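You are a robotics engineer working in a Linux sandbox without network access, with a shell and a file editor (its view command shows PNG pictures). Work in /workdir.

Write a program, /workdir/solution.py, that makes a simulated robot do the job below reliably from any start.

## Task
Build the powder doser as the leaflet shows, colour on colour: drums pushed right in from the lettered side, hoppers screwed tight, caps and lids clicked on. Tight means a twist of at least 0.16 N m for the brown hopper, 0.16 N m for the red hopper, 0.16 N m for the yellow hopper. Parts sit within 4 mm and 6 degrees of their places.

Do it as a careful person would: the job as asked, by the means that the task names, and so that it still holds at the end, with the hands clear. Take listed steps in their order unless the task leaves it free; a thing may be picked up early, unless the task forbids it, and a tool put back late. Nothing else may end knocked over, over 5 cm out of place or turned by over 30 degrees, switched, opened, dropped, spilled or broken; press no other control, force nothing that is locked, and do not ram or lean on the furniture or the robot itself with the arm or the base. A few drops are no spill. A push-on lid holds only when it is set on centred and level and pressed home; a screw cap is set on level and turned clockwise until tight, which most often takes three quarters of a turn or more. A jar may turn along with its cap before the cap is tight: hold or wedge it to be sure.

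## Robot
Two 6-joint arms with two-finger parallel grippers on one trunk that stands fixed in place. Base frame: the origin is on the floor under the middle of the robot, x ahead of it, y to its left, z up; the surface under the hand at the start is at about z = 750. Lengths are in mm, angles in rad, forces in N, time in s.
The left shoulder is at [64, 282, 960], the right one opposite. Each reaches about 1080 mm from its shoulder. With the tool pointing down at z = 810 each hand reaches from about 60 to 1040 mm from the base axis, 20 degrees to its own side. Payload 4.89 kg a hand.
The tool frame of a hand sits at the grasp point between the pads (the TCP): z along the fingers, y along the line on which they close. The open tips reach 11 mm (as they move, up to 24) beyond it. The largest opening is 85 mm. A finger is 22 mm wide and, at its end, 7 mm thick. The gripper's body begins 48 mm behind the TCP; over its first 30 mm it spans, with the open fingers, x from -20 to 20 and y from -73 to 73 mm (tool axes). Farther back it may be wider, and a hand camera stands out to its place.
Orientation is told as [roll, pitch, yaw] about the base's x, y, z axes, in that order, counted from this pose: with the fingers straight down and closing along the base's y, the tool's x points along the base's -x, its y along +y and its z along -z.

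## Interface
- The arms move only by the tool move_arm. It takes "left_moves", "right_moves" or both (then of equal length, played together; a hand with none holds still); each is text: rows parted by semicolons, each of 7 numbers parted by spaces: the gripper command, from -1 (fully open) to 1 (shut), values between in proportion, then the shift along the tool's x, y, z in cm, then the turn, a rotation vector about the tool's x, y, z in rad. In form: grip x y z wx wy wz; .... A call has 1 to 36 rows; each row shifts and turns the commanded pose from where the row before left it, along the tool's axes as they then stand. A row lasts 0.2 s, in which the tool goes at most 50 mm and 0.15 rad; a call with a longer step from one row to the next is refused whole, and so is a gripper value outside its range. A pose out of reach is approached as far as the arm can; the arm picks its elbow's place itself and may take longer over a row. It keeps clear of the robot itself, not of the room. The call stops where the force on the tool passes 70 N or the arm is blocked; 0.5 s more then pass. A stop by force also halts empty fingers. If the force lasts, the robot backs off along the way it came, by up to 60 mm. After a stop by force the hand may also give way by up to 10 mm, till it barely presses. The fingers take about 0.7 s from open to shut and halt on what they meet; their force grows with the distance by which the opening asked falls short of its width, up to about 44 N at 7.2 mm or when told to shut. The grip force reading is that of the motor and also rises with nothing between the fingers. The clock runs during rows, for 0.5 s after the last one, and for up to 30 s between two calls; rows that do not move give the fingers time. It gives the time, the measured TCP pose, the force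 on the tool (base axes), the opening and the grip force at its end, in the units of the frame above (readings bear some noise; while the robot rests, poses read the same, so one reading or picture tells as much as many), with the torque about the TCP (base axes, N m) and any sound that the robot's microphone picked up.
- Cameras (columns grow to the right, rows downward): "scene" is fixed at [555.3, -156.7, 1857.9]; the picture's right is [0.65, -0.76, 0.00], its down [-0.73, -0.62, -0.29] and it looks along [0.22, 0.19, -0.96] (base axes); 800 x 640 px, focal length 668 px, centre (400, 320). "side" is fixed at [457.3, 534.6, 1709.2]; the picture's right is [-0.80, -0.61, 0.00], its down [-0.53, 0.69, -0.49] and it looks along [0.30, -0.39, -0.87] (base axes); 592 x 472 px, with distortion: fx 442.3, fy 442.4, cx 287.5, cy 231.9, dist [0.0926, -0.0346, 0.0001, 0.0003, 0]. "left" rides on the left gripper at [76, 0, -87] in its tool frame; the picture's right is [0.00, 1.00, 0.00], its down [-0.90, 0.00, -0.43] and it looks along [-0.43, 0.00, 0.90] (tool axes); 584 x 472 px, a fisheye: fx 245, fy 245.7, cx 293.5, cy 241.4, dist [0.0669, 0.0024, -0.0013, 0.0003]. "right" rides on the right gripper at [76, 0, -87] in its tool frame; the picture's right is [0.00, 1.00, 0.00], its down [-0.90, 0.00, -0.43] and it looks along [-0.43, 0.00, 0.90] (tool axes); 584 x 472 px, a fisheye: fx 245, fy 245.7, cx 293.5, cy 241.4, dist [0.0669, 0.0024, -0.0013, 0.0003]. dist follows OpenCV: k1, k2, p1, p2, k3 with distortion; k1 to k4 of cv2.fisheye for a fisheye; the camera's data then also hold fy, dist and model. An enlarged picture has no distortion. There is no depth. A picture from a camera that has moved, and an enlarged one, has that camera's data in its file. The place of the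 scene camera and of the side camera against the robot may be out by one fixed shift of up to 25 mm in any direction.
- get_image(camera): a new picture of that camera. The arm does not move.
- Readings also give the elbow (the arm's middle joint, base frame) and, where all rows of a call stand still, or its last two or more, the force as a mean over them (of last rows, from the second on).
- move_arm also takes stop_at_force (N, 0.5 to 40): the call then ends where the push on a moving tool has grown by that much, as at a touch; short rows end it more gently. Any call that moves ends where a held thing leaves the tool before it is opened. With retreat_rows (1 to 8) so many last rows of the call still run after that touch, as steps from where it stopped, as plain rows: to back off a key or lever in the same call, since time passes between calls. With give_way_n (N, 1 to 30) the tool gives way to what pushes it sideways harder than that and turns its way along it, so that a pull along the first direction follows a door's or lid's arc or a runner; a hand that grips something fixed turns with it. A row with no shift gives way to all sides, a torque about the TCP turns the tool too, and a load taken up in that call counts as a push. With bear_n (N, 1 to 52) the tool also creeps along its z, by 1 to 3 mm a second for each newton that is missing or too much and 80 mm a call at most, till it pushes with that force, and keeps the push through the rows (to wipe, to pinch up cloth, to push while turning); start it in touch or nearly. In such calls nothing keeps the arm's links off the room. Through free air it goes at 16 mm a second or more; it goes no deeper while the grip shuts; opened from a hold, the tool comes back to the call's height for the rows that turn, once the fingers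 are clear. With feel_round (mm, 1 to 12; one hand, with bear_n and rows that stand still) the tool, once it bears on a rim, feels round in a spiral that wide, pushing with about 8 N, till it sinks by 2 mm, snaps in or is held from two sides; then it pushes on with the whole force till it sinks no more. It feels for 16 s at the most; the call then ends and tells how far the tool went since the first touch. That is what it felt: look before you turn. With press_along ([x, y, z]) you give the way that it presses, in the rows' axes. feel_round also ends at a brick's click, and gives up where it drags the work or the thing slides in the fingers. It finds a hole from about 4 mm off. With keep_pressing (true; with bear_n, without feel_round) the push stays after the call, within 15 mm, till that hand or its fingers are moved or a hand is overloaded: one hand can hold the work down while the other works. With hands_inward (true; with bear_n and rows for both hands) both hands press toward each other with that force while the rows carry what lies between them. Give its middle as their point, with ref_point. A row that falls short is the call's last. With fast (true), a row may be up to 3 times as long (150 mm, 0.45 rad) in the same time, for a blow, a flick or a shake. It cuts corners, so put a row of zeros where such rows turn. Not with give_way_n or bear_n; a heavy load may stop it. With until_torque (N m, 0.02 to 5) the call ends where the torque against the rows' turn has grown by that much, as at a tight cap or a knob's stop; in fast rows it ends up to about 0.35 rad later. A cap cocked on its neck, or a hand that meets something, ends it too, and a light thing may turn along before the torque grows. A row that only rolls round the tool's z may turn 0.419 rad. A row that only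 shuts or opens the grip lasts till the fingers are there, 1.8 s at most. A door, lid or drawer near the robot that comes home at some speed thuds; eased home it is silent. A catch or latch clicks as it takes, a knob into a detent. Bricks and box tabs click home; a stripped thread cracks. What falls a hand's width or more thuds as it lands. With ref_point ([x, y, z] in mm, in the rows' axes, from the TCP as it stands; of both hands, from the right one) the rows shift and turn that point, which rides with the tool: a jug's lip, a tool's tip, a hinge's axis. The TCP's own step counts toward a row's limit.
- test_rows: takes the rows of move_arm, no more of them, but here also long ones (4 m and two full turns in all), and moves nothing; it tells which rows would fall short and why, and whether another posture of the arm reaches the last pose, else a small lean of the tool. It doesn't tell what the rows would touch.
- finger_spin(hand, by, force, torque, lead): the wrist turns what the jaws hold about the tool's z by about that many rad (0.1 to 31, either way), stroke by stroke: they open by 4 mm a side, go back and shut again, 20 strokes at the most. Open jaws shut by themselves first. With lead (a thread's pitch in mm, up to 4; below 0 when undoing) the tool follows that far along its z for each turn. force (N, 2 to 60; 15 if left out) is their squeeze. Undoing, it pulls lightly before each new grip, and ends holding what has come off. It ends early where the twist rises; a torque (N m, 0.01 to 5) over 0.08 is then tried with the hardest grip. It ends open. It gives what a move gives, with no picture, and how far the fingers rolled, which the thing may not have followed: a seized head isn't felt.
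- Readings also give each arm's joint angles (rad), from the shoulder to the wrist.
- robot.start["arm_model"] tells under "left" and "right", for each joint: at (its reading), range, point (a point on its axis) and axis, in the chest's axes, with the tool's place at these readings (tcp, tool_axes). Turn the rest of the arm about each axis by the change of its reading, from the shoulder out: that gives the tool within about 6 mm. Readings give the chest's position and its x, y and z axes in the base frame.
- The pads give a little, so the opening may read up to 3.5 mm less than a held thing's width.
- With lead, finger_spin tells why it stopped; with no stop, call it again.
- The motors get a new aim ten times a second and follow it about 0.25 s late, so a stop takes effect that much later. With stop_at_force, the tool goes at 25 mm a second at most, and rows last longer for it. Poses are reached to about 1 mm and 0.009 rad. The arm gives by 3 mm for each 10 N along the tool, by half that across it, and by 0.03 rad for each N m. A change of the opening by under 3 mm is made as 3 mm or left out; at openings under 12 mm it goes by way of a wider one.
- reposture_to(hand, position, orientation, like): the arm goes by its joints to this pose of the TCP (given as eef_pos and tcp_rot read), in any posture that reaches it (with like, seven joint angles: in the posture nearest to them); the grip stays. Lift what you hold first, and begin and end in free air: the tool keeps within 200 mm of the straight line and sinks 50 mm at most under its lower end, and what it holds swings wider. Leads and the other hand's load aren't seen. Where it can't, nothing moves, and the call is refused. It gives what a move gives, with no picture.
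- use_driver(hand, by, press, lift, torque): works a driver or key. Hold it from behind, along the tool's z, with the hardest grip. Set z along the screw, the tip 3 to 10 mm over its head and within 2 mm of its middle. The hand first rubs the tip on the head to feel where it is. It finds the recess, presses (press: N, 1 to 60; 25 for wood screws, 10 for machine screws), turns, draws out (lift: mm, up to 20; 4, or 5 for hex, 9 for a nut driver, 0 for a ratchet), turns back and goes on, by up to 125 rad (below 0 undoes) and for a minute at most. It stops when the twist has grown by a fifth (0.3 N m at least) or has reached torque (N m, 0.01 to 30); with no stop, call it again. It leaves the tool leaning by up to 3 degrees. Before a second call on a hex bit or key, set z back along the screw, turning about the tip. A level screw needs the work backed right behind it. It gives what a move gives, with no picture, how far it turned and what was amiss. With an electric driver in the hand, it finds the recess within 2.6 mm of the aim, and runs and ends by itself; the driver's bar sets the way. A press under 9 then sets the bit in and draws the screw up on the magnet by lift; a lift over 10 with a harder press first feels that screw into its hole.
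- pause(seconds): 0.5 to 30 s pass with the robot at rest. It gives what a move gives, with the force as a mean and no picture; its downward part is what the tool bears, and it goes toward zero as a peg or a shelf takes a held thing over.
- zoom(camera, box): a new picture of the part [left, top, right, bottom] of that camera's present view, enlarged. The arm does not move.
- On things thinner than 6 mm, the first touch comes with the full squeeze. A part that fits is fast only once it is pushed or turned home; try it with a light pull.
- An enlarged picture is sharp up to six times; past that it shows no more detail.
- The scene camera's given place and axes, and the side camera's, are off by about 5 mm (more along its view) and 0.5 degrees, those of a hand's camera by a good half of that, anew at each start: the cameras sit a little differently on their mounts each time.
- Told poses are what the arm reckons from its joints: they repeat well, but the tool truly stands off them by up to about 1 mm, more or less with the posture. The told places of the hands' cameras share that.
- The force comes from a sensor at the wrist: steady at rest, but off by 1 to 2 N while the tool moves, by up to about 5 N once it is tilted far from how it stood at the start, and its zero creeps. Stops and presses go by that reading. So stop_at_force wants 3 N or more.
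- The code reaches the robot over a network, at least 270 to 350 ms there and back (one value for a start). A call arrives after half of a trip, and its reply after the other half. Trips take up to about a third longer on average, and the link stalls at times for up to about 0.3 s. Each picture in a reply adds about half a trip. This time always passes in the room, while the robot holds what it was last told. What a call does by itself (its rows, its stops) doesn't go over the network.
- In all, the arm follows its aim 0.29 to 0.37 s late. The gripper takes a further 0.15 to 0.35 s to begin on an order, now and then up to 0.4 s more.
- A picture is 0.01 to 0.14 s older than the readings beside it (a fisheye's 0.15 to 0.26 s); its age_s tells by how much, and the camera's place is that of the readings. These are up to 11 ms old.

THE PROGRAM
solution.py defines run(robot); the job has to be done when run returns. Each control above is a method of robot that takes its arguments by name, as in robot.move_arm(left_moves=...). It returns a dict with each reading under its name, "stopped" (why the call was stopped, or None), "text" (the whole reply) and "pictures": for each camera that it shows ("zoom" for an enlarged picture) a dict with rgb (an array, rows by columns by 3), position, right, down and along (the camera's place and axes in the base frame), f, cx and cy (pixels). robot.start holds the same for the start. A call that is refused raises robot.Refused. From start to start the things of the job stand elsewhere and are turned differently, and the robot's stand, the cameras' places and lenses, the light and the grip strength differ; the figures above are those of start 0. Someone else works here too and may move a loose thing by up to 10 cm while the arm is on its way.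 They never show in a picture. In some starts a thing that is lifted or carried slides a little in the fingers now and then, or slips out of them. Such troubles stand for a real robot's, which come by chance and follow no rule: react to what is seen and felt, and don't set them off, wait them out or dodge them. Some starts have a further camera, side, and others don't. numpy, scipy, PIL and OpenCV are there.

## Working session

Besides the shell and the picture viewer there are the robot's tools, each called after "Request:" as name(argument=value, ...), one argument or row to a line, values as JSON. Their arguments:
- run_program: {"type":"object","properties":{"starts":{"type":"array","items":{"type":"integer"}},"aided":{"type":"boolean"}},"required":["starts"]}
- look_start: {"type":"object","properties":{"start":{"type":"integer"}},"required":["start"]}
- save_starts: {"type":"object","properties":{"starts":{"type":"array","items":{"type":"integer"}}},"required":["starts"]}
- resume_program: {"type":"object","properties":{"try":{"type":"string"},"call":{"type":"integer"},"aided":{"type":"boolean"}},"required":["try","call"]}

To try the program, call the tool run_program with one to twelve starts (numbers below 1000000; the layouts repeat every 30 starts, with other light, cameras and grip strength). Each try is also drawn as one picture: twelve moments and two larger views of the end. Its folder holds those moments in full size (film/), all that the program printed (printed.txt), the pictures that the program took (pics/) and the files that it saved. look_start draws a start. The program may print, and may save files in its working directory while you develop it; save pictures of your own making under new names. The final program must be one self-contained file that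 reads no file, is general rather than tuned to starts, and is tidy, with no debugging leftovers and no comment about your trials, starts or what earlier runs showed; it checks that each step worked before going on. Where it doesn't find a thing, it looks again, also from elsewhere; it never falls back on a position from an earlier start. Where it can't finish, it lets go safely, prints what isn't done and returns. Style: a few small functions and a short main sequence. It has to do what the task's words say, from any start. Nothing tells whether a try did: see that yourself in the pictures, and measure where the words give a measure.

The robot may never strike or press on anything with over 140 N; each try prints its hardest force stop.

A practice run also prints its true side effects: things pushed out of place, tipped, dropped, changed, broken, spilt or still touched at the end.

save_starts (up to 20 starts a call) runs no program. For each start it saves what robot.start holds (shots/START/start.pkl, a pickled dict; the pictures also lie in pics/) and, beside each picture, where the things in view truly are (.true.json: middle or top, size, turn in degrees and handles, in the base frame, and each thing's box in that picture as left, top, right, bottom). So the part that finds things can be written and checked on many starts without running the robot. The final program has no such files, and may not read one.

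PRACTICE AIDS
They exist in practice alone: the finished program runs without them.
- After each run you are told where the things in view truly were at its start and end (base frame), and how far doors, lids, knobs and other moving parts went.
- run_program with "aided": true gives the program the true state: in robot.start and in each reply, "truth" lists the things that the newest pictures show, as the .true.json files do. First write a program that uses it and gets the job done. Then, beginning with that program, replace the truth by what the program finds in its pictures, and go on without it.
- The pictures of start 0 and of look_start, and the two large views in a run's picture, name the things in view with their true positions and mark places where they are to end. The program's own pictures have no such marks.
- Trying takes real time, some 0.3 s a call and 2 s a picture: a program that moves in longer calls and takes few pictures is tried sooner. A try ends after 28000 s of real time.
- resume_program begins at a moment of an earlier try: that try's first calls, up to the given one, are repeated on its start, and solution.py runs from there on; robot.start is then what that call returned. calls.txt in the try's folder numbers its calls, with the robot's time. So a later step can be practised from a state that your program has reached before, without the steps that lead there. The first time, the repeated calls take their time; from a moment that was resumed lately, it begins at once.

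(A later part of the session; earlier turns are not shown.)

```bash
cd /workdir; cat dev/src/45_stereo.py dev/src/50_map.py dev/src/55_bench.py
```

```text
def grain(view):
    """A small copy of a view that keeps only its local contrast, and the power of that."""
    small = cv2.resize(view.image, None, fx=0.25, fy=0.25, interpolation=cv2.INTER_AREA) / view.white
    logs = np.log(small + 0.15).astype(np.float32)
    detail = logs - cv2.GaussianBlur(logs, (0, 0), 2.0)
    power = cv2.blur(np.sum(detail ** 2, -1), (5, 5)) + 0.0008
    return np.dstack([detail, power]) * cv2.erode(view.free, np.ones((17, 17)), borderValue=1)[2::4, 2::4, None]


def sweep(view, others, grains):
    """Points in a view's pictured edges, at the heights where the other views agree with it."""
    def lens(v, z):
        K = np.array([[v.f, 0, v.centre[0] - 1.5], [0, v.f, v.centre[1] - 1.5], [0, 0, 4]])
        return K @ inv(v.pose)[:3] @ np.array([[1, 0, 0], [0, 1, 0], [0, 0, z], [0, 0, 1]])

    own, heights, scores = grains[view], np.arange(TABLE - 30, TABLE + 280, 5.0), []
    for z in heights:
        seen = [cv2.warpPerspective(grains[v], lens(view, z) @ inv(lens(v, z)), own.shape[1::-1]) for v in others]
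        alike = [cv2.blur(cv2.transform(own * s, np.array([[2.0, 2, 2, 0]])), (5, 5)) / (own[..., 3] + s[..., 3] + 1e-4)
                 for s in seen]
        scores.append(np.sort(alike, 0)[-3:].mean(0))
    scores = np.array(scores)
    level, best = scores.argmax(0), scores.max(0)
    rival = np.where(np.abs(np.arange(len(heights))[:, None, None] - level) > 3, scores, 0).max(0)
    slope = sum(np.sum(np.gradient(own[..., :3], axis=k) ** 2, -1) for k in (0, 1))
    rows, columns = np.nonzero((best > 0.4) & (best > rival + 0.1) & (slope > cv2.blur(slope, (5, 5))))
    rays = np.c_[(np.c_[columns, rows] * 4 + 1.5 - view.centre) / view.f, np.ones(len(rows))] @ view.pose[:3, :3].T
    return view.eye + rays * ((heights[level[rows, columns]] - view.eye[2]) / rays[:, 2])[:, None]


def stereo(views, known):
    """Points on whatever stands on the table, apart from the known points, where several views agree on them."""
    grains = {view: grain(view) for view in views}
    clouds = [sweep(view, sorted(views, key=lambda v: norm(v.eye - view.eye))[1:6], grains) for view in views]
    points = np.vstack(clouds)
    votes = sum(np.isfinite(cKDTree(cloud).query(points, distance_upper_bound=6)[0]) for cloud in clouds if len(cloud))
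    flat = [1, 1, 0.4]
    points = points[(votes >= 2) & (cKDTree(known * flat).query(points * flat, distance_upper_bound=9)[0] > 8)]
    tree = cKDTree(points)
    near, far = (tree.query_ball_point(points, radius, return_length=True) for radius in (8, 25))
    return points[(near >= 6) & (far >= 50)]


# ---------------------------------------------------------------- the table


class Relief:
    """A map of heights, and the risk of being at a place near them."""

    CORNER, CELL, SHAPE = np.array([250.0, -850.0]), 2.0, (550, 850)
    # Room kept sideways, room kept above, and the cost of having less.
    MARGINS = ((2, 1.0, 12.0), (4, 2.5, 1.2), (10, 2.5, 0.4), (20, -25.0, 0.4))

    def __init__(self, heights):
        self.heights, self.wider = heights, {}

    @classmethod
    def cells(cls, points):
        index = np.clip(np.rint((points[..., :2] - cls.CORNER) / cls.CELL), 0, np.subtract(cls.SHAPE, 1)).astype(int)
        return index[..., 0], index[..., 1]

    @classmethod
    def of(cls, points):
        heights = np.zeros(cls.SHAPE, np.float32)
        np.maximum.at(heights, cls.cells(points), points[:, 2])
        return cls(heights)

    def grown(self, radius):
        if radius not in self.wider:
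            size = 2 * int(radius / self.CELL) + 1
            shape = cv2.MORPH_ELLIPSE if radius < 12 else cv2.MORPH_RECT
            self.wider[radius] = cv2.dilate(self.heights, cv2.getStructuringElement(shape, (size, size)))
        return self.wider[radius]

    def depth(self, points, radius):
        """How far the deepest of some points lies below the heights within a radius of it."""
        return (self.grown(radius)[self.cells(points)] - points[..., 2]).max(-1)

    def risk(self, points):
        cells, z = self.cells(points), points[..., 2]
        depths = [((self.grown(radius)[cells] - z).max(-1) + room, cost) for radius, room, cost in self.MARGINS]
        return sum(cost * np.clip(depth / 3, 0, 1) for depth, cost in depths) + np.maximum(depths[0][0], 0)


def blanked(view, parts):
    view = view.behind([])
    view.free = view.free.copy()
    for part in parts:
        if view.sees(part.hull[::9]).any():
            view.blank(part.hull[::3])
    return view


def behind(heights):
    """What may stand unseen behind tall things: they are taken to go on rising."""
    tall = cv2.morphologyEx(np.where(heights > TABLE + 90, heights, 0), cv2.MORPH_OPEN, np.ones((1, 7)))
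    for _ in range(60):
        tall[1:] = np.maximum(tall[1:], (tall[:-1] + 2 * Relief.CELL) * (tall[:-1] > 0))
    return np.minimum(tall, TABLE + 280)


def chart(views, parts):
    """The relief of all but the parts, and where the table top is bare."""
    views = [blanked(view, parts) for view in views]
    bare, board = np.zeros((2, *Relief.SHAPE), np.float32)
    for view in views:
        where = Relief.CORNER, Relief.CELL, Relief.SHAPE, TABLE + 6
        colours = view.level(view.image, *where) / (view.white * view.camera.cast).astype(np.float32)
        free = view.level(cv2.erode(view.free, np.ones((5, 5))), *where)
        bare += free * likeness(colours, "white")
        board += free * likeness(colours, "beech")
    lead = cv2.GaussianBlur(board - bare, (0, 0), 0.7) + 0.03 * cv2.GaussianBlur(board - bare, (0, 0), 8)
    cloud = stereo(views, np.vstack([part.hull for part in parts]))
    things = cv2.morphologyEx(Relief.of(cloud).heights, cv2.MORPH_CLOSE, np.ones((5, 5)))
    things[things < TABLE + 18] = 0
    heights = np.maximum(np.maximum(things, behind(things)), TABLE + 10 * (lead > 0)).astype(np.float32)
    return heights, (lead < -0.3) & (heights == TABLE)
# ---------------------------------------------------------------- getting about

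CLEAR = 50.0  # how far the hand stands off before and after a touch
WORST = 25.0


class Bench:
    """The table with the kit on it, and the two arms that work there."""

    def __init__(self, robot):
        self.arms = left, right = Arm(robot, "left"), Arm(robot, "right")
        left.other, right.other = right, left
        self.parts, self.refusal = kit(), robot.Refused
        self.plinth, self.bridge = (part for part in self.parts if part.kind in (PLINTH, BRIDGE))
        self.ground, self.bare = np.full(Relief.SHAPE, TABLE, np.float32), np.zeros(Relief.SHAPE, bool)
        self.shunned = []  # tool poses at which the hand met something

    def others(self, *parts):
        return [part for part in self.parts if part.pose is not None and part not in parts]

    def heights(self, *without):
        """The heights of the parts that lie about or are built in."""
        hulls = [part.hull for part in self.others(*without, *(arm.load for arm in self.arms))]
        return Relief.of(np.vstack([np.zeros(3), *hulls]))

    def relief(self, *without):
        return Relief(np.maximum(self.ground, self.heights(*without).heights))

    def arm_near(self, point):
        return self.arms[int(point[1] < 0)]

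    def put(self, part, T):
        """Notes a part's pose; what is built on it goes along."""
        for guest in self.parts:
            if guest.host is part and guest.built:
                self.put(guest, T @ inv(part.pose) @ guest.pose)
        part.pose = T


def links_depth(posture, relief):
    return relief.depth(posture.links - posture.radii[:, None] * Z, 40)


def effort(bench, arm, tools, widths, relief, clear=CLEAR):
    """How unwelcome it is to bring the hand to each of these poses and away again (inf: impossible)."""
    shape, tools = tools.shape[:-2], tools.reshape(-1, 4, 4)
    widths = np.broadcast_to(widths, shape).ravel()
    postures = arm.posture(np.array([tools, tools @ shift(z=-clear), shift(z=0.8 * clear) @ tools]))
    cost = (postures.strain + np.maximum(links_depth(postures, relief), 0) / 5).max(0)
    cost += lean(tools) ** 2 + (np.maximum(-arm.side * tools[:, 1, 3], 0) / 250) ** 2
    for shunned in bench.shunned:
        cost += 2.0 * (norm((tools - shunned)[:, :3] @ [[60, 0], [0, 0], [0, 60], [1, 1]], axis=(1, 2)) < 40)
    cost[(cost > 8) | (lean(tools) > 1.15)] = np.inf
    for width in np.unique(widths):
        points = np.vstack([hand_points(float(width)), hand_points(float(width))[::3] - 30 * Z])
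        open_ = np.flatnonzero(np.isfinite(cost) & (widths == width))
        for batch in np.array_split(open_, len(open_) // 150 + 1):
            cost[batch] += relief.risk(apply(tools[batch], points))
    return cost.reshape(shape)


def easiest(cost):
    """The index of the least cost."""
    index = np.unravel_index(np.argmin(cost), cost.shape)
    if cost[index] > WORST:
        raise Mishap("there is no safe way to get at it")
    return index


def route_cost(arm, route, points, relief):
    way = [arm.between(a, b, spaced(0, 1, 30 / max(stride(a, b), 1))) for a, b in zip(route, route[1:])]
    weights = np.concatenate([np.full(len(w), stride(a, b) / len(w)) for w, a, b in zip(way, route, route[1:])])
    way = np.vstack(way)
    posture, swept = arm.posture(way), apply(way, points)
    depths = relief.depth(swept, 20) + 20, 10 * (relief.depth(swept, 4) + 3), 5 * links_depth(posture, relief)
    return weights @ (1 + np.minimum(posture.strain, 1000) + np.maximum(depths, 0).sum(0) / 2)


def travel(bench, arm, goal):
    """Takes the hand and its load to a goal, over and round what stands in the way."""
    if not arm.other.staying and stride(arm.other.pose, arm.other.rest) > 30 and goal is not arm.rest:
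        travel(bench, arm.other, arm.other.rest)
    relief, points = bench.relief(), hand_points(float(round(max(arm.gap, arm.opening))))[::2]
    if arm.load:
        points = np.vstack([points, apply(inv(arm.grip), arm.load.solid.hull[::7])])
    routes = [[arm.pose, *(shift(min(near - T[0, 3], 0), 0, max(high - T[2, 3], 0)) @ T for T in (arm.pose, goal)), goal]
              for near, high in product((2000, 860, 740, 600), (0, 900, 950, 1000, 1060, 1130))]
    route = min(routes, key=lambda route: route_cost(arm, route, points, relief))
    arm.go(*(T for T, after in zip(route[1:], route[2:]) if min(stride(T, after), stride(T, arm.pose)) > 1), goal)


# ---------------------------------------------------------------- finding the parts

AIMS = np.array([aimed(yaw, *tilt) for yaw in around(12)
                 for tilt in [(0, 0), *product((0.3, 0.6, 0.85), (-1.4, -0.7, 0, 0.7, 1.4))]])
SURE, FAIR, POOR = 0.4, 0.3, 0.2  # ratings of how well pictures bear out a part
RESTING = springs((0.1, 0.1, 10), (300, 300, 1))


def window(arm, half, up):
    """Two points that span a square window of the hand camera's view."""
    return apply(arm.pose @ arm.camera.mount, 100 * np.array([(half, half - up, 1), (-half, -half - up, 1)]))


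def facing(arm, aims, point, distance, ahead):
    """Tool poses that have a point in the camera's sight; `ahead` moves it toward the fingers' line."""
    mount = arm.camera.mount
    return pose(point) @ aims @ pose(-mount[:3, 3] - distance * unit(mount[:3, 2] + ahead * Z))


def overview(bench, offset=0.0):
    """Pictures of the whole table, each arm taking its half."""
    views = []
    for arm in bench.arms:
        arm.opening = WIDEST
        travel(bench, arm, arm.rest)
    for arm in bench.arms:
        columns, own = [(525, 0.25), (375, 0.12), (225, 0), (75, 0)], []
        for x, forward in ((560, 0), (690, 0), (800, 0.15), (900, 0.45)):
            for y, outward in columns:
                tilt = np.array([forward, arm.side * outward])
                travel(bench, arm, shift(x - offset, arm.side * (y - offset), 1050) @ aimed(0, norm(tilt), heading(tilt)))
                own.append(arm.picture(window(arm, 0.58, 0.16), 0))
            columns.reverse()
        arm.camera.balance(own)
        views += own
    return views


def adjust_camera(bench, arm, views):
    """Calibrates an arm's camera on the plinth."""
    plinth = bench.plinth
    views = [v for v in views if v.camera is arm.camera and v.sees(plinth.hull).mean() > 0.3]
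    for yaw in (0, 1.4, 0.7, -0.7, -1.4):
        aims = np.array([aimed(yaw, tilt, -0.4 * arm.side) for tilt in np.arange(0.35 * (abs(yaw) == 0.7), 1, 0.1)])
        tools = facing(arm, aims, plinth.middle + 60 * arm.side * Y, 240, 1)
        tool = tools[np.argmin(np.maximum(arm.posture(tools).strain, 0.6))]
        travel(bench, arm, tool)
        views.append(arm.picture(window(arm, 0.42, 0.2), 0))
    plinth.pose = calibrate(arm.camera, plinth.solid, plinth.pose, views)
    arm.go(shift(z=100) @ arm.pose, arm.rest)


def unexplained(bench, part, T):
    """Whether a sighting of a part lies clear of the other parts."""
    hull = apply(T, part.solid.hull)
    return np.mean(bench.heights(part).grown(2)[Relief.cells(hull)] > hull[:, 2] - 1) < 0.4


def survey(bench):
    """Finds all parts, and charts what else stands on the table."""
    for offset in (0, 40):
        views = overview(bench, offset)
        found = sightings(PLINTH, bench.plinth.paint, views, *AREA, 1)
        if found and found[0][0] > POOR:
            break
    else:
        raise Mishap("the plinth is not to be seen")
    bench.plinth.rating, bench.plinth.pose = found[0]
    for arm in bench.arms:
        adjust_camera(bench, arm, views)
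    views = [view.behind([]) for view in views]
    for kind in (BRIDGE, POST, CUP, HOUSING, HOPPER, LID, DRUM, CAP):
        for paint in dict.fromkeys(part.paint for part in bench.parts if part.kind is kind):
            alike = sorted((p for p in bench.parts if (p.kind, p.paint) == (kind, paint)), key=lambda p: p.station)
            found = [f for f in sightings(kind, paint, views, *AREA, len(alike)) if unexplained(bench, alike[0], f[1])]
            for part, sighting in zip(alike, sorted(found[:len(alike)], key=lambda f: f[1][1, 3])):
                part.rating, part.pose = sighting
    bench.ground, bench.bare = chart(views, bench.others())
    return True


def look(bench, arm, point, radius, earlier):
    """A picture of a ball of space, from a side that the earlier ones have not shown."""
    relief, distance = bench.relief(), 170 + 0.9 * radius
    tools = facing(arm, AIMS, point, distance, 0.3)
    rays = unit((tools @ arm.camera.mount)[:, :3, 3] - point)
    sight = point + rays[:, None] * np.linspace(min(radius, 60), distance, 20)[:, None]
    cost = effort(bench, arm, tools, WIDEST, relief, 10) + 4 * (angle_between(rays, Z) - 0.55) ** 2
    cost += np.clip(relief.depth(sight, 4) / 10, 0, 3) + 0.1 * abs(arm.posture(tools).roll - arm.posture(arm.pose).roll)
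    cost += sum(3 * np.exp(-(angle_between(rays, view.eye - point) / 0.6) ** 2) for view in earlier)
    arm.opening = WIDEST
    travel(bench, arm, tools[easiest(cost)])
    return arm.picture(point + radius * Solid.OUTLOOKS)


def screened(bench, part, view):
    """The view, knowing of the other parts that may hide some of this one."""
    sight = np.linspace(part.middle, view.eye, 12)
    return view.behind([(other.solid, other.pose) for other in bench.others(part)
                        if norm(sight - other.middle, axis=1).min() < other.solid.radius + part.solid.radius])


def refit(bench, part, views):
    """Corrects the pose of a part that has stayed where it was; false if the views do not bear that out."""
    guess = levelled(part.pose, part.solid.middle) if part.home else part.pose
    T = fit(part.solid, guess, views, (4, 2.5, 1.5, 1, 0.7), RESTING)
    if rate(part.solid, part.paint, T, views) < max(POOR, 0.6 * part.rating) or stride(T, guess) > 12:
        return False
    bench.put(part, T)
    return True


def glance(bench, arm, part, spot):
    """Takes a last look at a part round one spot of it, from where the hand stands."""
    hull = part.hull[norm(part.hull - spot, axis=1) < 110]
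    if not refit(bench, part, [screened(bench, part, arm.picture(hull))]):
        part.rating = 0.0
        raise Mishap(f"the {part} is not where it was")


def unmistakable(part, T, views):
    """Whether the views tell a pose from those twins of it that matter."""
    rivals = [T @ twin for twin in part.kind.twins if norm(rotvec(twin)) > 0.8]
    merits = [merit(part.solid, part.paint, U, views) for U in [T] + rivals]
    return merits[0] > 1.03 * max(merits[1:], default=0)


def examine(bench, part):
    """Looks closely at the place where a part is thought to be; gives the best pose there and its rating."""
    arm, views = bench.arm_near(part.middle), []
    while len(views) < 4:
        views.append(look(bench, arm, part.middle, part.solid.radius, views))
        if len(views) < 2:
            continue
        if part.built and part.host:
            refit(bench, part.host, [screened(bench, part.host, view) for view in views])
        seen = [screened(bench, part, view) for view in views]
        T = fit(part.solid, part.pose, seen)
        rating = rate(part.solid, part.paint, T, seen)
        if part.built and rating > SURE and part.kind is not HOUSING:
            break
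        rating, T = polish(part.kind, part.paint, T, seen)
        if rating < POOR or unmistakable(part, T, seen):
            break
    return rating, T


def search(bench, part):
    """Places where a missing part may be: first round where it was, then all over the table."""
    if part.pose is not None:
        point, views = np.r_[part.middle[:2], PLAN_HEIGHT], []
        for _ in range(4):
            views.append(look(bench, bench.arm_near(point), point, 140 + part.solid.radius / 3, views))
        yield sightings(part.kind, part.paint, views, point[:2] - 145, point[:2] + 145, 2)
    yield sightings(part.kind, part.paint, overview(bench, 40), *AREA, 3)


def locate(bench, part):
    """Finds out just where a part is."""
    found = [(0, None) if part.pose is None else examine(bench, part)]
    if found[0][0] < (POOR if part.built and part.host else SURE):
        for places in search(bench, part):
            before = part.pose
            for T in [T for rating, T in places if rating > POOR / 2 and unexplained(bench, part, T)][:2]:
                part.pose = T
                found.append(examine(bench, part))
                if found[-1][0] > SURE:
                    break
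            part.pose = before
            if max(rating for rating, _ in found) > (FAIR if part.rating else SURE):
                break
    part.rating, T = max(found, key=lambda pair: pair[0])
    if part.rating < POOR:
        raise Mishap(f"the {part} is not to be seen")
    bench.put(part, T)
    if part.host:
        part.built = part.built and part.entered
    if not part.built:
        under = Relief.of(part.hull).grown(8) > 0
        bench.ground[under] = np.minimum(bench.ground[under], max(part.hull[:, 2].min(), TABLE))
```

```bash
cd /workdir; cat dev/src/60_handling.py dev/src/65_finish.py dev/src/70_task.py dev/src/90_dev.py
```

```text
# ---------------------------------------------------------------- choosing grips

REGRASP = 2.5


def stance_efforts(kind, grips, widths):
    """The effort of holding a part by each grip (columns) while it lies on a bare table in each stance (rows)."""
    tools = kind.stances[:, None, None] @ np.array(kind.spins)[:, None] @ grips
    low = np.zeros(tools.shape[:-2])
    for width in np.unique(widths):
        corners = np.vstack([grid(*box.T) for box in swept_boxes(width)])
        for stance, row in zip(tools, low):
            row[:, widths == width] = (stance[:, widths == width, 2] @ np.c_[corners, np.ones(len(corners))].T).min(-1)
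    return np.where((low > 1) & (lean(tools) < 1), lean(tools) ** 2 + 0.6 * (low < 2.4), np.inf).min(1)


def seat_efforts(bench, arm, part, grips, widths):
    """The effort of seating a part, for each of its seatings (rows) and each grip (columns)."""
    tools = part.goal(part.kind.proud) @ part.kind.seatings[:, None] @ grips
    cost = effort(bench, arm, tools, widths, bench.relief(part))
    if part.kind is DRUM:
        wrists = tools[..., :3, 3] - 200 * tools[..., :3, 2]
        cost += (np.maximum(arm.side * (bench.bridge.middle[1] - wrists[..., 1]) - 20, 0) / 15) ** 2
        cost[1:] += 1.5
    return cost


def pick_efforts(bench, arm, part):
    grips, widths, drawbacks = part.kind.grips
    tools = part.pose @ np.array(part.kind.spins)[:, None] @ grips
    return effort(bench, arm, tools, widths, bench.relief(part)) + drawbacks


def plan(bench, part):
    """The first grip on the cheapest way to a part's seat, and what it costs to go on from each stance."""
    grips, widths, drawbacks = part.kind.grips
    seats = np.array([seat_efforts(bench, arm, part, grips, widths).min(0) for arm in bench.arms])
    stances = stance_efforts(part.kind, grips, widths)
    detours = np.inf
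    for _ in range(3):
        onward = REGRASP + (stances + drawbacks + np.minimum(seats.min(0), detours)).min(1)
        detours = (stances + onward[:, None]).min(0)
    picks = np.array([pick_efforts(bench, arm, part) for arm in bench.arms])
    return easiest(picks + np.minimum(seats, detours)[:, None]), onward


# ---------------------------------------------------------------- picking and placing

SLIDES = [shift(x, 0, z) for x, z in ((0, 0), (5, 0), (-5, 0), (0, 5), (0, -5), (10, 0), (-10, 0), (0, 10))]
SLIDES += [shift(z=14) @ turn(Y, a) @ shift(z=-14) for a in (0.2, -0.2, 0.45, -0.45)]
HOPS = np.array([[(0, 0), (1.5, 0), (-1.5, 0)], [(0, 0), (0, 1.5), (0, -1.5)], [(2, 2), (-2, 0), (1, -2)]])


def reach_for(bench, arm, part, grip, opening, clear=CLEAR):
    """Brings the fingers to a pose in a part's frame, after a last look at the part."""
    arm.opening = min(opening, WIDEST)
    travel(bench, arm, part.pose @ grip @ shift(z=-clear))
    glance(bench, arm, part, (part.pose @ grip)[:3, 3])
    tool = part.pose @ grip
    arm.settle(tool @ shift(z=5 - clear))
    if arm.feel(tool, 5, step=4):
        bench.shunned.append(tool)
        raise Mishap(f"the fingers met something on their way to the {part}")
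    arm.settle(tool)


def clasp(arm, part, width):
    arm.jaws(0)
    if abs(arm.gap - width) > 3:
        raise Mishap(f"the fingers missed the {part}")


def weigh_up(arm, view):
    """Measures how the load sits between the fingers."""
    part, tied = arm.load, springs((0.1, 3, 0.1), (30, 1, 30), arm.pose[:3, :3])
    fits = [fit(part.solid, arm.pose @ slide @ inv(arm.grip), [view], stiffness=tied) for slide in SLIDES]
    merits = np.array([merit(part.solid, part.paint, T, [view]) for T in fits])
    merits[0] *= 1.1
    if rate(part.solid, part.paint, fits[merits.argmax()], [view]) > POOR:
        part.pose = fits[merits.argmax()]
        arm.grip = inv(part.pose) @ arm.pose


def pick(bench, part, side, spin, index):
    """Takes a part up by one of its grips; gives the arm that holds it."""
    arm, (grips, widths, _) = bench.arms[side], part.kind.grips
    grip, width = part.kind.spins[spin] @ grips[index], float(widths[index])
    reach_for(bench, arm, part, grip, width + SLACK)
    clasp(arm, part, width)
    arm.load, arm.grip, arm.width, part.built = part, grip, width, False
    arm.go(shift(z=40) @ arm.pose, step=15)
    weigh_up(arm, arm.picture(part.hull))
    return arm


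def let_go(arm):
    """Opens the fingers a little and draws them back."""
    arm.load, arm.staying = None, False
    arm.jaws(max(arm.gap + SLACK * (arm.opening < arm.gap - 1), arm.opening))
    arm.move(arm.pose @ shift(z=-CLEAR), step=20)


def free_spots(bench, part):
    """The best few places on bare table in front of the plinth."""
    free = bench.bare & (bench.heights(part).grown(4) == 0)
    room = cv2.distanceTransform(free.astype(np.uint8), cv2.DIST_L2, 5) * Relief.CELL
    offsets = grid(range(-280, -110, 20), range(-200, 201, 25))
    spots = np.c_[bench.plinth.middle[:2] + offsets, np.full(len(offsets), TABLE)]
    cost = np.maximum(100 - room[Relief.cells(spots)], 0) + 0.1 * norm(spots[:, :2] - (600, 0), axis=1)
    return spots[np.argsort(cost)[:12:3]]


def set_down(bench, arm, stance=None):
    """Sets the load down on a free spot: in a given stance, or else in the easiest."""
    part, kind, relief = arm.load, arm.load.kind, bench.relief()
    stance = stance_efforts(kind, arm.grip[None], np.array([arm.width])).argmin() if stance is None else stance
    spins = kind.stances[stance] @ kind.spins
    spin = spins[lean(spins @ arm.grip).argmin()]
    places = np.array([pose(spot) @ T @ spin for spot in free_spots(bench, part) for T in ROUND])
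    cost = effort(bench, arm, places @ arm.grip, arm.width, relief)
    cost += np.maximum(relief.depth(apply(places, part.solid.hull[::3]), 10) - 1, 0)
    cost += (norm(rotvec(inv(part.pose) @ places), axis=1) * part.solid.radius / 250) ** 2
    tool = places[easiest(cost)] @ arm.grip
    travel(bench, arm, shift(z=30) @ tool)
    arm.settle(shift(z=14) @ tool)
    if not arm.feel(shift(z=-12) @ tool, 4):
        bench.shunned.append(tool)
        raise Mishap(f"nothing bears the {part} there")
    let_go(arm)


def fetch(bench, part):
    """Takes a part up in a grip that suits its seat, setting it down and taking it anew where that is needed."""
    for _ in range(5):
        choice, onward = plan(bench, part)
        arm = pick(bench, part, *choice)
        held = arm.grip[None], np.array([arm.width])
        detours = stance_efforts(part.kind, *held)[:, 0] + onward
        if seat_efforts(bench, arm, part, *held).min() < min(detours.min(), WORST):
            return arm
        set_down(bench, arm, detours.argmin())
        locate(bench, part)
    raise Mishap(f"no grip on the {part} suits its seat")


def steady(bench, worker, tool):
    """Brings one hand near a pose, and has the other hold the far end of the bridge."""
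    travel(bench, worker, tool @ shift(z=-CLEAR))
    arm, inward = worker.other, worker.side * QUARTER
    grip = shift(0, arm.side * POSTS[0], 3) @ aimed(inward, 0.4, inward) @ shift(z=-tip(56))
    worker.staying = True
    try:
        reach_for(bench, arm, bench.bridge, grip, 72)
    finally:
        worker.staying = False
    arm.staying = True
    clasp(arm, bench.bridge, 56)


def line_up(bench, arm, views):
    """Measures the load and its host in one picture, taken from where the hand stands."""
    part, host = arm.load, arm.load.host
    hull = host.hull[norm(host.hull - part.goal()[:3, 3], axis=1) < 75 + part.solid.radius / 2]
    view = arm.picture(np.vstack([part.hull, hull]))
    weigh_up(arm, view)
    views.append(screened(bench, host, view))
    if not refit(bench, host, views):
        host.rating = 0.0
        raise Mishap(f"the {host} is not where it was")


def join(bench, arm):
    """Sets the load into its seat, trying round the measured place until it goes in, and lets go."""
    part, kind, snaps = arm.load, arm.load.kind, arm.snaps
    spin = kind.seatings[easiest(seat_efforts(bench, arm, part, arm.grip[None], arm.width))[0]]
    across = part.host.pose[:3, 1:3] if kind is DRUM else part.host.pose[:3, :2]

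    def tool(out, hop=(0, 0)):
        return pose(across @ hop) @ part.goal(out) @ spin @ arm.grip

    def sunk():
        return part.errors()[0] < kind.proud + min(3.0, (kind.lead - kind.proud) / 2)

    outlook = tool(kind.lead + 35, (-75 * (kind is BRIDGE), 0))
    if kind is DRUM:
        steady(bench, arm, outlook)
    for hops in HOPS:
        views = []
        travel(bench, arm, outlook)
        line_up(bench, arm, views)
        arm.go(tool(kind.lead + 25), tool(kind.lead + 8), step=20)
        line_up(bench, arm, views)
        for hop in hops:
            arm.settle(tool(kind.lead + 3, hop))
            arm.feel(tool(kind.proud - 3 * (kind is not DRUM), hop), 4 if kind is DRUM else 6, step=1.3)
            if not sunk() and kind is not DRUM:
                arm.wriggle(-part.way_out)
            if sunk():
                part.built, part.fast = True, not kind.proud or (kind in (CAP, LID) and arm.snaps > snaps)
                return let_go(arm)
            arm.go(pose(part.way_out * (kind.lead + 4 - part.errors()[0])) @ arm.pose, step=10)
    raise Mishap(f"the {part} does not go in")
# ---------------------------------------------------------------- driving parts home

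UPRIGHT_AIMS = np.array([aimed(yaw) for yaw in around(12)])


def press(bench, arm, part):
    """Clicks a cap or a lid on with the shut fingertips."""
    tools = fingertip(UPRIGHT_AIMS, part.middle + (part.solid.high - part.solid.middle + 6) * Z, -Z)
    tool, snaps = tools[easiest(effort(bench, arm, tools, 0, bench.relief(), 18))], arm.snaps
    reach_for(bench, arm, part, inv(part.pose) @ tool, 0, 18)
    start = arm.pose
    if arm.feel(shift(z=-14) @ start, 4):
        for force in (28, 50):
            if arm.snaps == snaps:
                arm.play([np.eye(4)] * 8, bear_n=force)
    arm.move(shift(z=30) @ arm.pose, step=10)
    part.fast = part.fast or arm.snaps > snaps


def screw(bench, arm, part):
    """Screws a hopper tight while the other hand holds the bridge."""
    tools = pose(apply(part.pose, 58 * Z)) @ UPRIGHT_AIMS @ shift(z=-tip(56))
    tool = tools[easiest(effort(bench, arm, tools, 56, bench.relief(part)))]
    steady(bench, arm, tool)
    reach_for(bench, arm, part, inv(part.pose) @ tool, 67)
    for _ in range(4):
        arm.read(arm.robot.finger_spin(hand=arm.name, by=7, force=30, torque=0.3, lead=3))
        if arm.stopped:
            break
    part.fast, arm.opening = "torque asked" in arm.stopped, arm.gap
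    part.sink()
    let_go(arm)


def pinch(bench, arm, part):
    """Slides a drum home by closing the fingers across its knob and the back of its housing."""
    housing, span = part.host, 60.2
    grip = part.seat @ shift(span / 2 - 16, 0, -6) @ aimed(-arm.side * QUARTER) @ shift(z=-tip(span))
    steady(bench, arm, housing.pose @ grip)
    reach_for(bench, arm, housing, shift(x=-max(part.errors()[0] / 2 - 1, 0)) @ grip, WIDEST)
    arm.go(housing.pose @ grip, step=2)
    for opening in (76, 68, 0):
        arm.jaws(opening)
    part.fast = abs(arm.gap - span) < 2
    part.sink(arm.gap - span)
    let_go(arm)


def poke(bench, arm, part):
    """Pushes a drum home with a fingertip, where its hopper is in the way of a pinch."""
    housing, before = part.host, shift(x=-part.errors()[0] - 8)
    aims = np.array([aimed(yaw, 0.8) for yaw in (0, np.pi)])
    grips = part.seat @ fingertip(aims, -16 * X, X)
    grip = grips[easiest(effort(bench, arm, housing.pose @ before @ grips, 0, bench.relief(part)))]
    steady(bench, arm, housing.pose @ before @ grip)
    reach_for(bench, arm, housing, before @ grip, 0)
    arm.feel(housing.pose @ shift(x=0.7) @ grip, 4, step=1)
    part.fast = True
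    part.sink()
    let_go(arm)


def drive_home(bench, part):
    """Finishes a joint that needs more than setting in."""
    arm = bench.arms[int(part.station < 0)] if part.station else bench.arm_near(part.middle)
    covered = any(other.built and other.host is part.host and other is not part for other in bench.parts)
    {CAP: press, LID: press, HOPPER: screw, DRUM: poke if covered else pinch}[part.kind](bench, arm, part)


# ---------------------------------------------------------------- making room to work

FARTHEST_PULL = 46


def drag(bench, part, distance):
    """Pulls the plinth or the bridge toward the robot by a fingertip in its middle hole."""
    tilts, play = ([0], 8) if part.kind is PLINTH else ([0.5, 0.65, 0.8], 3)  # leaning, it would ride up a heavy part
    aims = np.array([aimed(yaw, tilt) for yaw in (0, np.pi) for tilt in tilts])
    grips = fingertip(aims, np.array([-4.5, 0, 9]), -Z)
    above = shift(z=14) @ grips
    side, index = easiest(np.array([effort(bench, arm, part.pose @ above, 0, bench.relief()) for arm in bench.arms]))
    arm = bench.arms[side]
    reach_for(bench, arm, part, above[index], 0)
    if not arm.feel(part.pose @ grips[index], 5):
        start = arm.pose
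        arm.move(shift(x=-distance - play) @ start, step=3, stop_at_force=25)
        bench.put(part, shift(x=min(arm.pose[0, 3] - start[0, 3] + play - 2, 0)) @ part.pose)
        arm.move(shift(x=play) @ arm.pose, step=3)
    arm.go(shift(z=20) @ arm.pose, shift(z=20) @ arm.pose @ shift(z=-CLEAR), step=15)


def clear_way(bench, part, distance):
    """Sets aside the loose parts that lie where the plinth or the bridge is to be pulled."""
    path = Relief.of(np.vstack([part.hull, part.hull - (distance + 4) * X])).grown(4)
    for other in bench.others(bench.plinth, bench.bridge):
        if other.kind is not POST and path[Relief.cells(other.hull)].any():
            locate(bench, other)
            choice = easiest(np.array([pick_efforts(bench, arm, other) for arm in bench.arms]))
            set_down(bench, pick(bench, other, *choice))


def strain_at(bench, part, pull):
    """How hard it would be, after such a pull, to take up the bridge or to work on top of the doser."""
    pulled = shift(x=-pull) @ part.pose
    if part.kind is BRIDGE:
        grips, widths, drawbacks = part.kind.grips
        relief = bench.relief(part)
        return min((effort(bench, arm, pulled @ grips, widths, relief) + drawbacks).min() for arm in bench.arms) / 4
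    tools = np.array([pulled @ pose((0, y, 285), DOWN) for y in STATIONS.values()])
    left, right = (arm.posture(tools).strain for arm in bench.arms)
    return max(left[0], min(left[1], right[1]), right[2])


def draw_near(bench, part, nearest):
    """Pulls the plinth or the bridge within reach, but not nearer than `nearest`; true once no pull is needed."""
    pulls = np.arange(max(part.pose[0, 3] - nearest, 0), -4, -4).clip(0)
    strains = np.array([strain_at(bench, part, pull) for pull in pulls]).clip(0.5, 9)
    distance = pulls[np.flatnonzero(strains == strains.min())[-1 if strains.min() < 9 else 0]]
    if distance < 5 or strains[-1] < 0.8:
        return True
    clear_way(bench, part, distance)
    drag(bench, part, distance)
    locate(bench, part)
    return False


# ---------------------------------------------------------------- the job


def free_hands(bench, after_mishap=False):
    """Lets go of the bridge and sets down what is held; after a mishap, draws back from whatever was touched."""
    for arm in sorted(bench.arms, key=lambda arm: not arm.staying):
        if arm.load:
            weigh_up(arm, arm.picture(arm.load.hull))
            set_down(bench, arm)
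        elif arm.staying or (after_mishap and stride(arm.pose, arm.rest) > 30):
            let_go(arm)


def persist(bench, step, *arguments, tries=9):
    """Repeats a step until it finds nothing left to do, and gets clear after each mishap."""
    troubled = False
    for _ in range(tries):
        try:
            free_hands(bench, troubled)
            troubled = False
            if step(bench, *arguments):
                return True
        except (Mishap, bench.refusal) as mishap:
            print(f"Trying again: {mishap}")
            troubled = True
    return False


def relocate(bench, part):
    """Finds a part anew, beginning with the plinth and going up through its hosts."""
    if part.host:
        relocate(bench, part.host)
    locate(bench, part)


def advance(bench, part):
    """Looks at a part and takes it one step nearer its seat; true once it is seen to be home."""
    if not part.host.rating:
        relocate(bench, part.host)
    if not part.host.built:
        return advance(bench, part.host) and False
    locate(bench, part)
    if part.home:
        return True
    if part.built and part.kind.proud:
        drive_home(bench, part)
    else:
        join(bench, fetch(bench, part))
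    return False


def prepare(bench):
    """Surveys the table and brings the plinth and the bridge within reach."""
    if not persist(bench, survey, tries=2):
        return False
    persist(bench, draw_near, bench.plinth, bench.plinth.pose[0, 3] - FARTHEST_PULL, tries=4)
    if persist(bench, lambda _: locate(bench, bench.bridge) or True, tries=2):
        persist(bench, draw_near, bench.bridge, bench.plinth.pose[0, 3] + 100, tries=4)
    return True


def withdraw(bench):
    for arm in bench.arms:
        arm.opening = WIDEST
        travel(bench, arm, arm.rest)
    return True


def run(robot):
    bench = Bench(robot)
    if prepare(bench):
        for part in bench.parts[1:]:
            part.done = persist(bench, advance, part)
            if not part.built:
                break
        for part in bench.parts:
            if part.kind is DRUM and part.built:
                part.done = persist(bench, advance, part)
    persist(bench, withdraw, tries=4)
    undone = [str(part) for part in bench.parts[1:] if not part.done]
    print("Not done: " + ", ".join(undone) if undone else "The doser is built.")
import sys, time, pickle, traceback
np.set_printoptions(suppress=True, linewidth=200, precision=2)
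cv2.setNumThreads(1)
_F = open("log.txt", "w", buffering=1); _P = open("fits.pkl", "wb"); _S = dict(t=0, pic=0, calls=0, truth=[], t0=time.time())
def LOG(*a): _F.write("%6.0f c%d p%d " % (_S["t"], _S["calls"], _S["pic"]) + " ".join(map(str, a)) + "\n")
def _show(T): return "%s %s" % (T[:3, 3].round(1), np.degrees(Rotation.from_matrix(T[:3, :3]).as_euler("xyz")).round(1))
def _err(part, T=None):
    m = apply(part.pose if T is None else T, part.solid.middle)
    c = [m - t["centre"] for t in _S["truth"] if part.kind.name in t["name"] and (part.paint not in STATIONS or part.paint in t["name"])]
    return "true-err %s" % min(c, key=norm).round(1) if c else ""
def _dump(tag, part, T, views):
    pickle.dump((tag, part.kind.name, part.paint, T, [(v.index, v.camera.fix, v.camera.cast, v.camera.told, v.gap, [([k.name for k in (PLINTH, BRIDGE, POST, CUP, CAP, HOUSING, DRUM, HOPPER, LID) if k.solid is s][0], U) for s, U in v.screens]) for v in views]), _P); _P.flush()
class _Spy:
    def __init__(s, robot): s.r, s.start, s.Refused = robot, robot.start, robot.Refused
    def __getattr__(s, name):
        def call(**k):
            rep = getattr(s.r, name)(**k); _S["calls"] += 1; _S["t"] = rep.get("time_s", _S["t"])
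            if name == "zoom": _S["pic"] += 1; _S["truth"] = rep.get("truth", [])
            else:
                odd = [l for l in rep["text"].split("\n") if not l.startswith(("left_", "right_", "time_s", "chest", "stopped", "truth")) and l.strip() and "joints allow" not in l and "stops so far" not in l and "commanded pose now lies" not in l]
                if (rep["stopped"] and "as was asked" not in rep["stopped"]) or odd: LOG("    ", name, {a: b for a, b in k.items() if "moves" not in a}, rep["stopped"], " | ".join(odd)[:330])
            return rep
        return call
def _wrap(name, after=None, before=None, owner=None):
    f = getattr(owner, name) if owner else globals()[name]
    def g(*a, **k):
        if before: before(*a, **k)
        r = f(*a, **k)
        if after: after(r, *a, **k)
        return r
    g.__name__ = name
    setattr(owner, name, g) if owner else globals().__setitem__(name, g)
def _tag(v, arm, *a): v.index, v.gap = _S["pic"] - 1, arm.gap
_wrap("picture", _tag, owner=Arm)
_wrap("rate", lambda r, s, p, T, v: _S.update(rate=r, views=v, T=T))
_wrap("easiest", None, lambda c: (sys._getframe(2).f_code.co_name != "look" or c.min() > 4) and LOG("  cost", sys._getframe(2).f_code.co_name, "%.1f" % c.min()))
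_wrap("examine", lambda r, b, p: (LOG("  examine", p, "r%.2f" % r[0], "n%d" % len(_S["views"]), _show(r[1]), "moved %.1f" % stride(r[1], p.pose), _err(p, r[1])), _dump("examine", p, r[1], _S["views"])))
_wrap("locate", lambda r, b, p: p.built and p.host and LOG("  seat", p, "out/aside/angle", np.array(p.errors()) * [1, 1, 57.3], "fast", p.fast))
_wrap("refit", lambda r, b, p, v: (LOG("  refit", p, r, "r%.2f/%.2f" % (_S["rate"], p.rating), "moved", (_S["T"] - _S["old"])[:3, 3].round(1), "%.1f" % np.degrees(norm(rotvec(inv(_S["old"]) @ _S["T"]))), _err(p, _S["T"])), _dump("refit", p, _S["T"], v)), lambda b, p, v: _S.update(old=p.pose))
_wrap("weigh_up", lambda r, a, v: (LOG("  in hand", a.load, "r%.2f" % _S["rate"], "slid", (apply(inv(a.grip), a.load.solid.middle) - apply(inv(_S["old"]), a.load.solid.middle)).round(1), np.degrees(rotvec(inv(a.grip) @ _S["old"])).round(1), _err(a.load)), _dump("hand", a.load, _S["T"], [v])), lambda a, v: _S.update(old=a.grip))
_wrap("clasp", lambda r, a, p, w: LOG("  clasp", a.name, p, "gap %.1f/%.1f" % (a.gap, w), "lean %.2f" % lean(a.pose), a.pose[:3, 3].round(1), "F", a.force))
_wrap("feel", lambda r, a, goal, *x, **k: (r or sys._getframe(2).f_code.co_name != "reach_for") and LOG("  feel", sys._getframe(2).f_code.co_name, r, "short", (a.pose - goal)[:3, 3].round(1), "F", a.force, "lean %.2f" % lean(a.pose), np.array(a.load.errors()) * [1, 1, 57.3] if a.load and sys._getframe(2).f_code.co_name == "join" else ""), owner=Arm)
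_wrap("settle", lambda r, a, goal: stride(a.pose, goal) > 1.5 and LOG("  unsettled", sys._getframe(2).f_code.co_name, _show(inv(goal) @ a.pose)), owner=Arm)
_wrap("wriggle", lambda r, a, w: LOG("  wriggle", np.array(a.load.errors()) * [1, 1, 57.3]), owner=Arm)
for _n in ("press", "screw", "pinch", "poke"):
    _wrap(_n, lambda r, b, a, p, n=_n: LOG("  did", n, a.name, p, p.fast, np.array(p.errors()).round(2)))
_wrap("drag", None, lambda b, p, d: LOG("DRAG", p, d))
_wrap("set_down", None, lambda b, a, s=None: LOG("  set down", a.load, s))
_wrap("sightings", lambda r, k, p, *a: LOG("  sight", k.name, p, " ".join("%.2f@%s" % (x, apply(T, k.solid.middle).round().astype(int)) for x, T in r)))
def _surveyed(r, b):
    LOG("fix", *[_show(a.camera.fix) for a in b.arms]); np.savez_compressed("chart.npz", ground=b.ground, bare=b.bare)
    pickle.dump([(p.kind.name, p.paint, p.pose) for p in b.parts], open("parts.pkl", "wb"))
_wrap("survey", _surveyed)
_persist = persist
def persist(bench, step, *a, **k):
    LOG("STEP", step.__name__, *a[:1], getattr(a[0], "station", "") if a else "", "wall %.0f cpu %.0f" % (time.time() - _S["t0"], time.process_time()))
    def guarded(*x):
        try: return step(*x)
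        except (Mishap, bench.refusal) as e: LOG("MISHAP", e); raise
        except Exception: LOG("BUG", traceback.format_exc()); raise Mishap("bug")
    return _persist(bench, guarded, *a, **{"tries": 6, **k})
_run = run
def run(robot):
    _run(_Spy(robot)); import resource; LOG("END wall %.0f cpu %.0f mem %d" % (time.time() - _S["t0"], time.process_time(), resource.getrusage(0).ru_maxrss / 1000))
```

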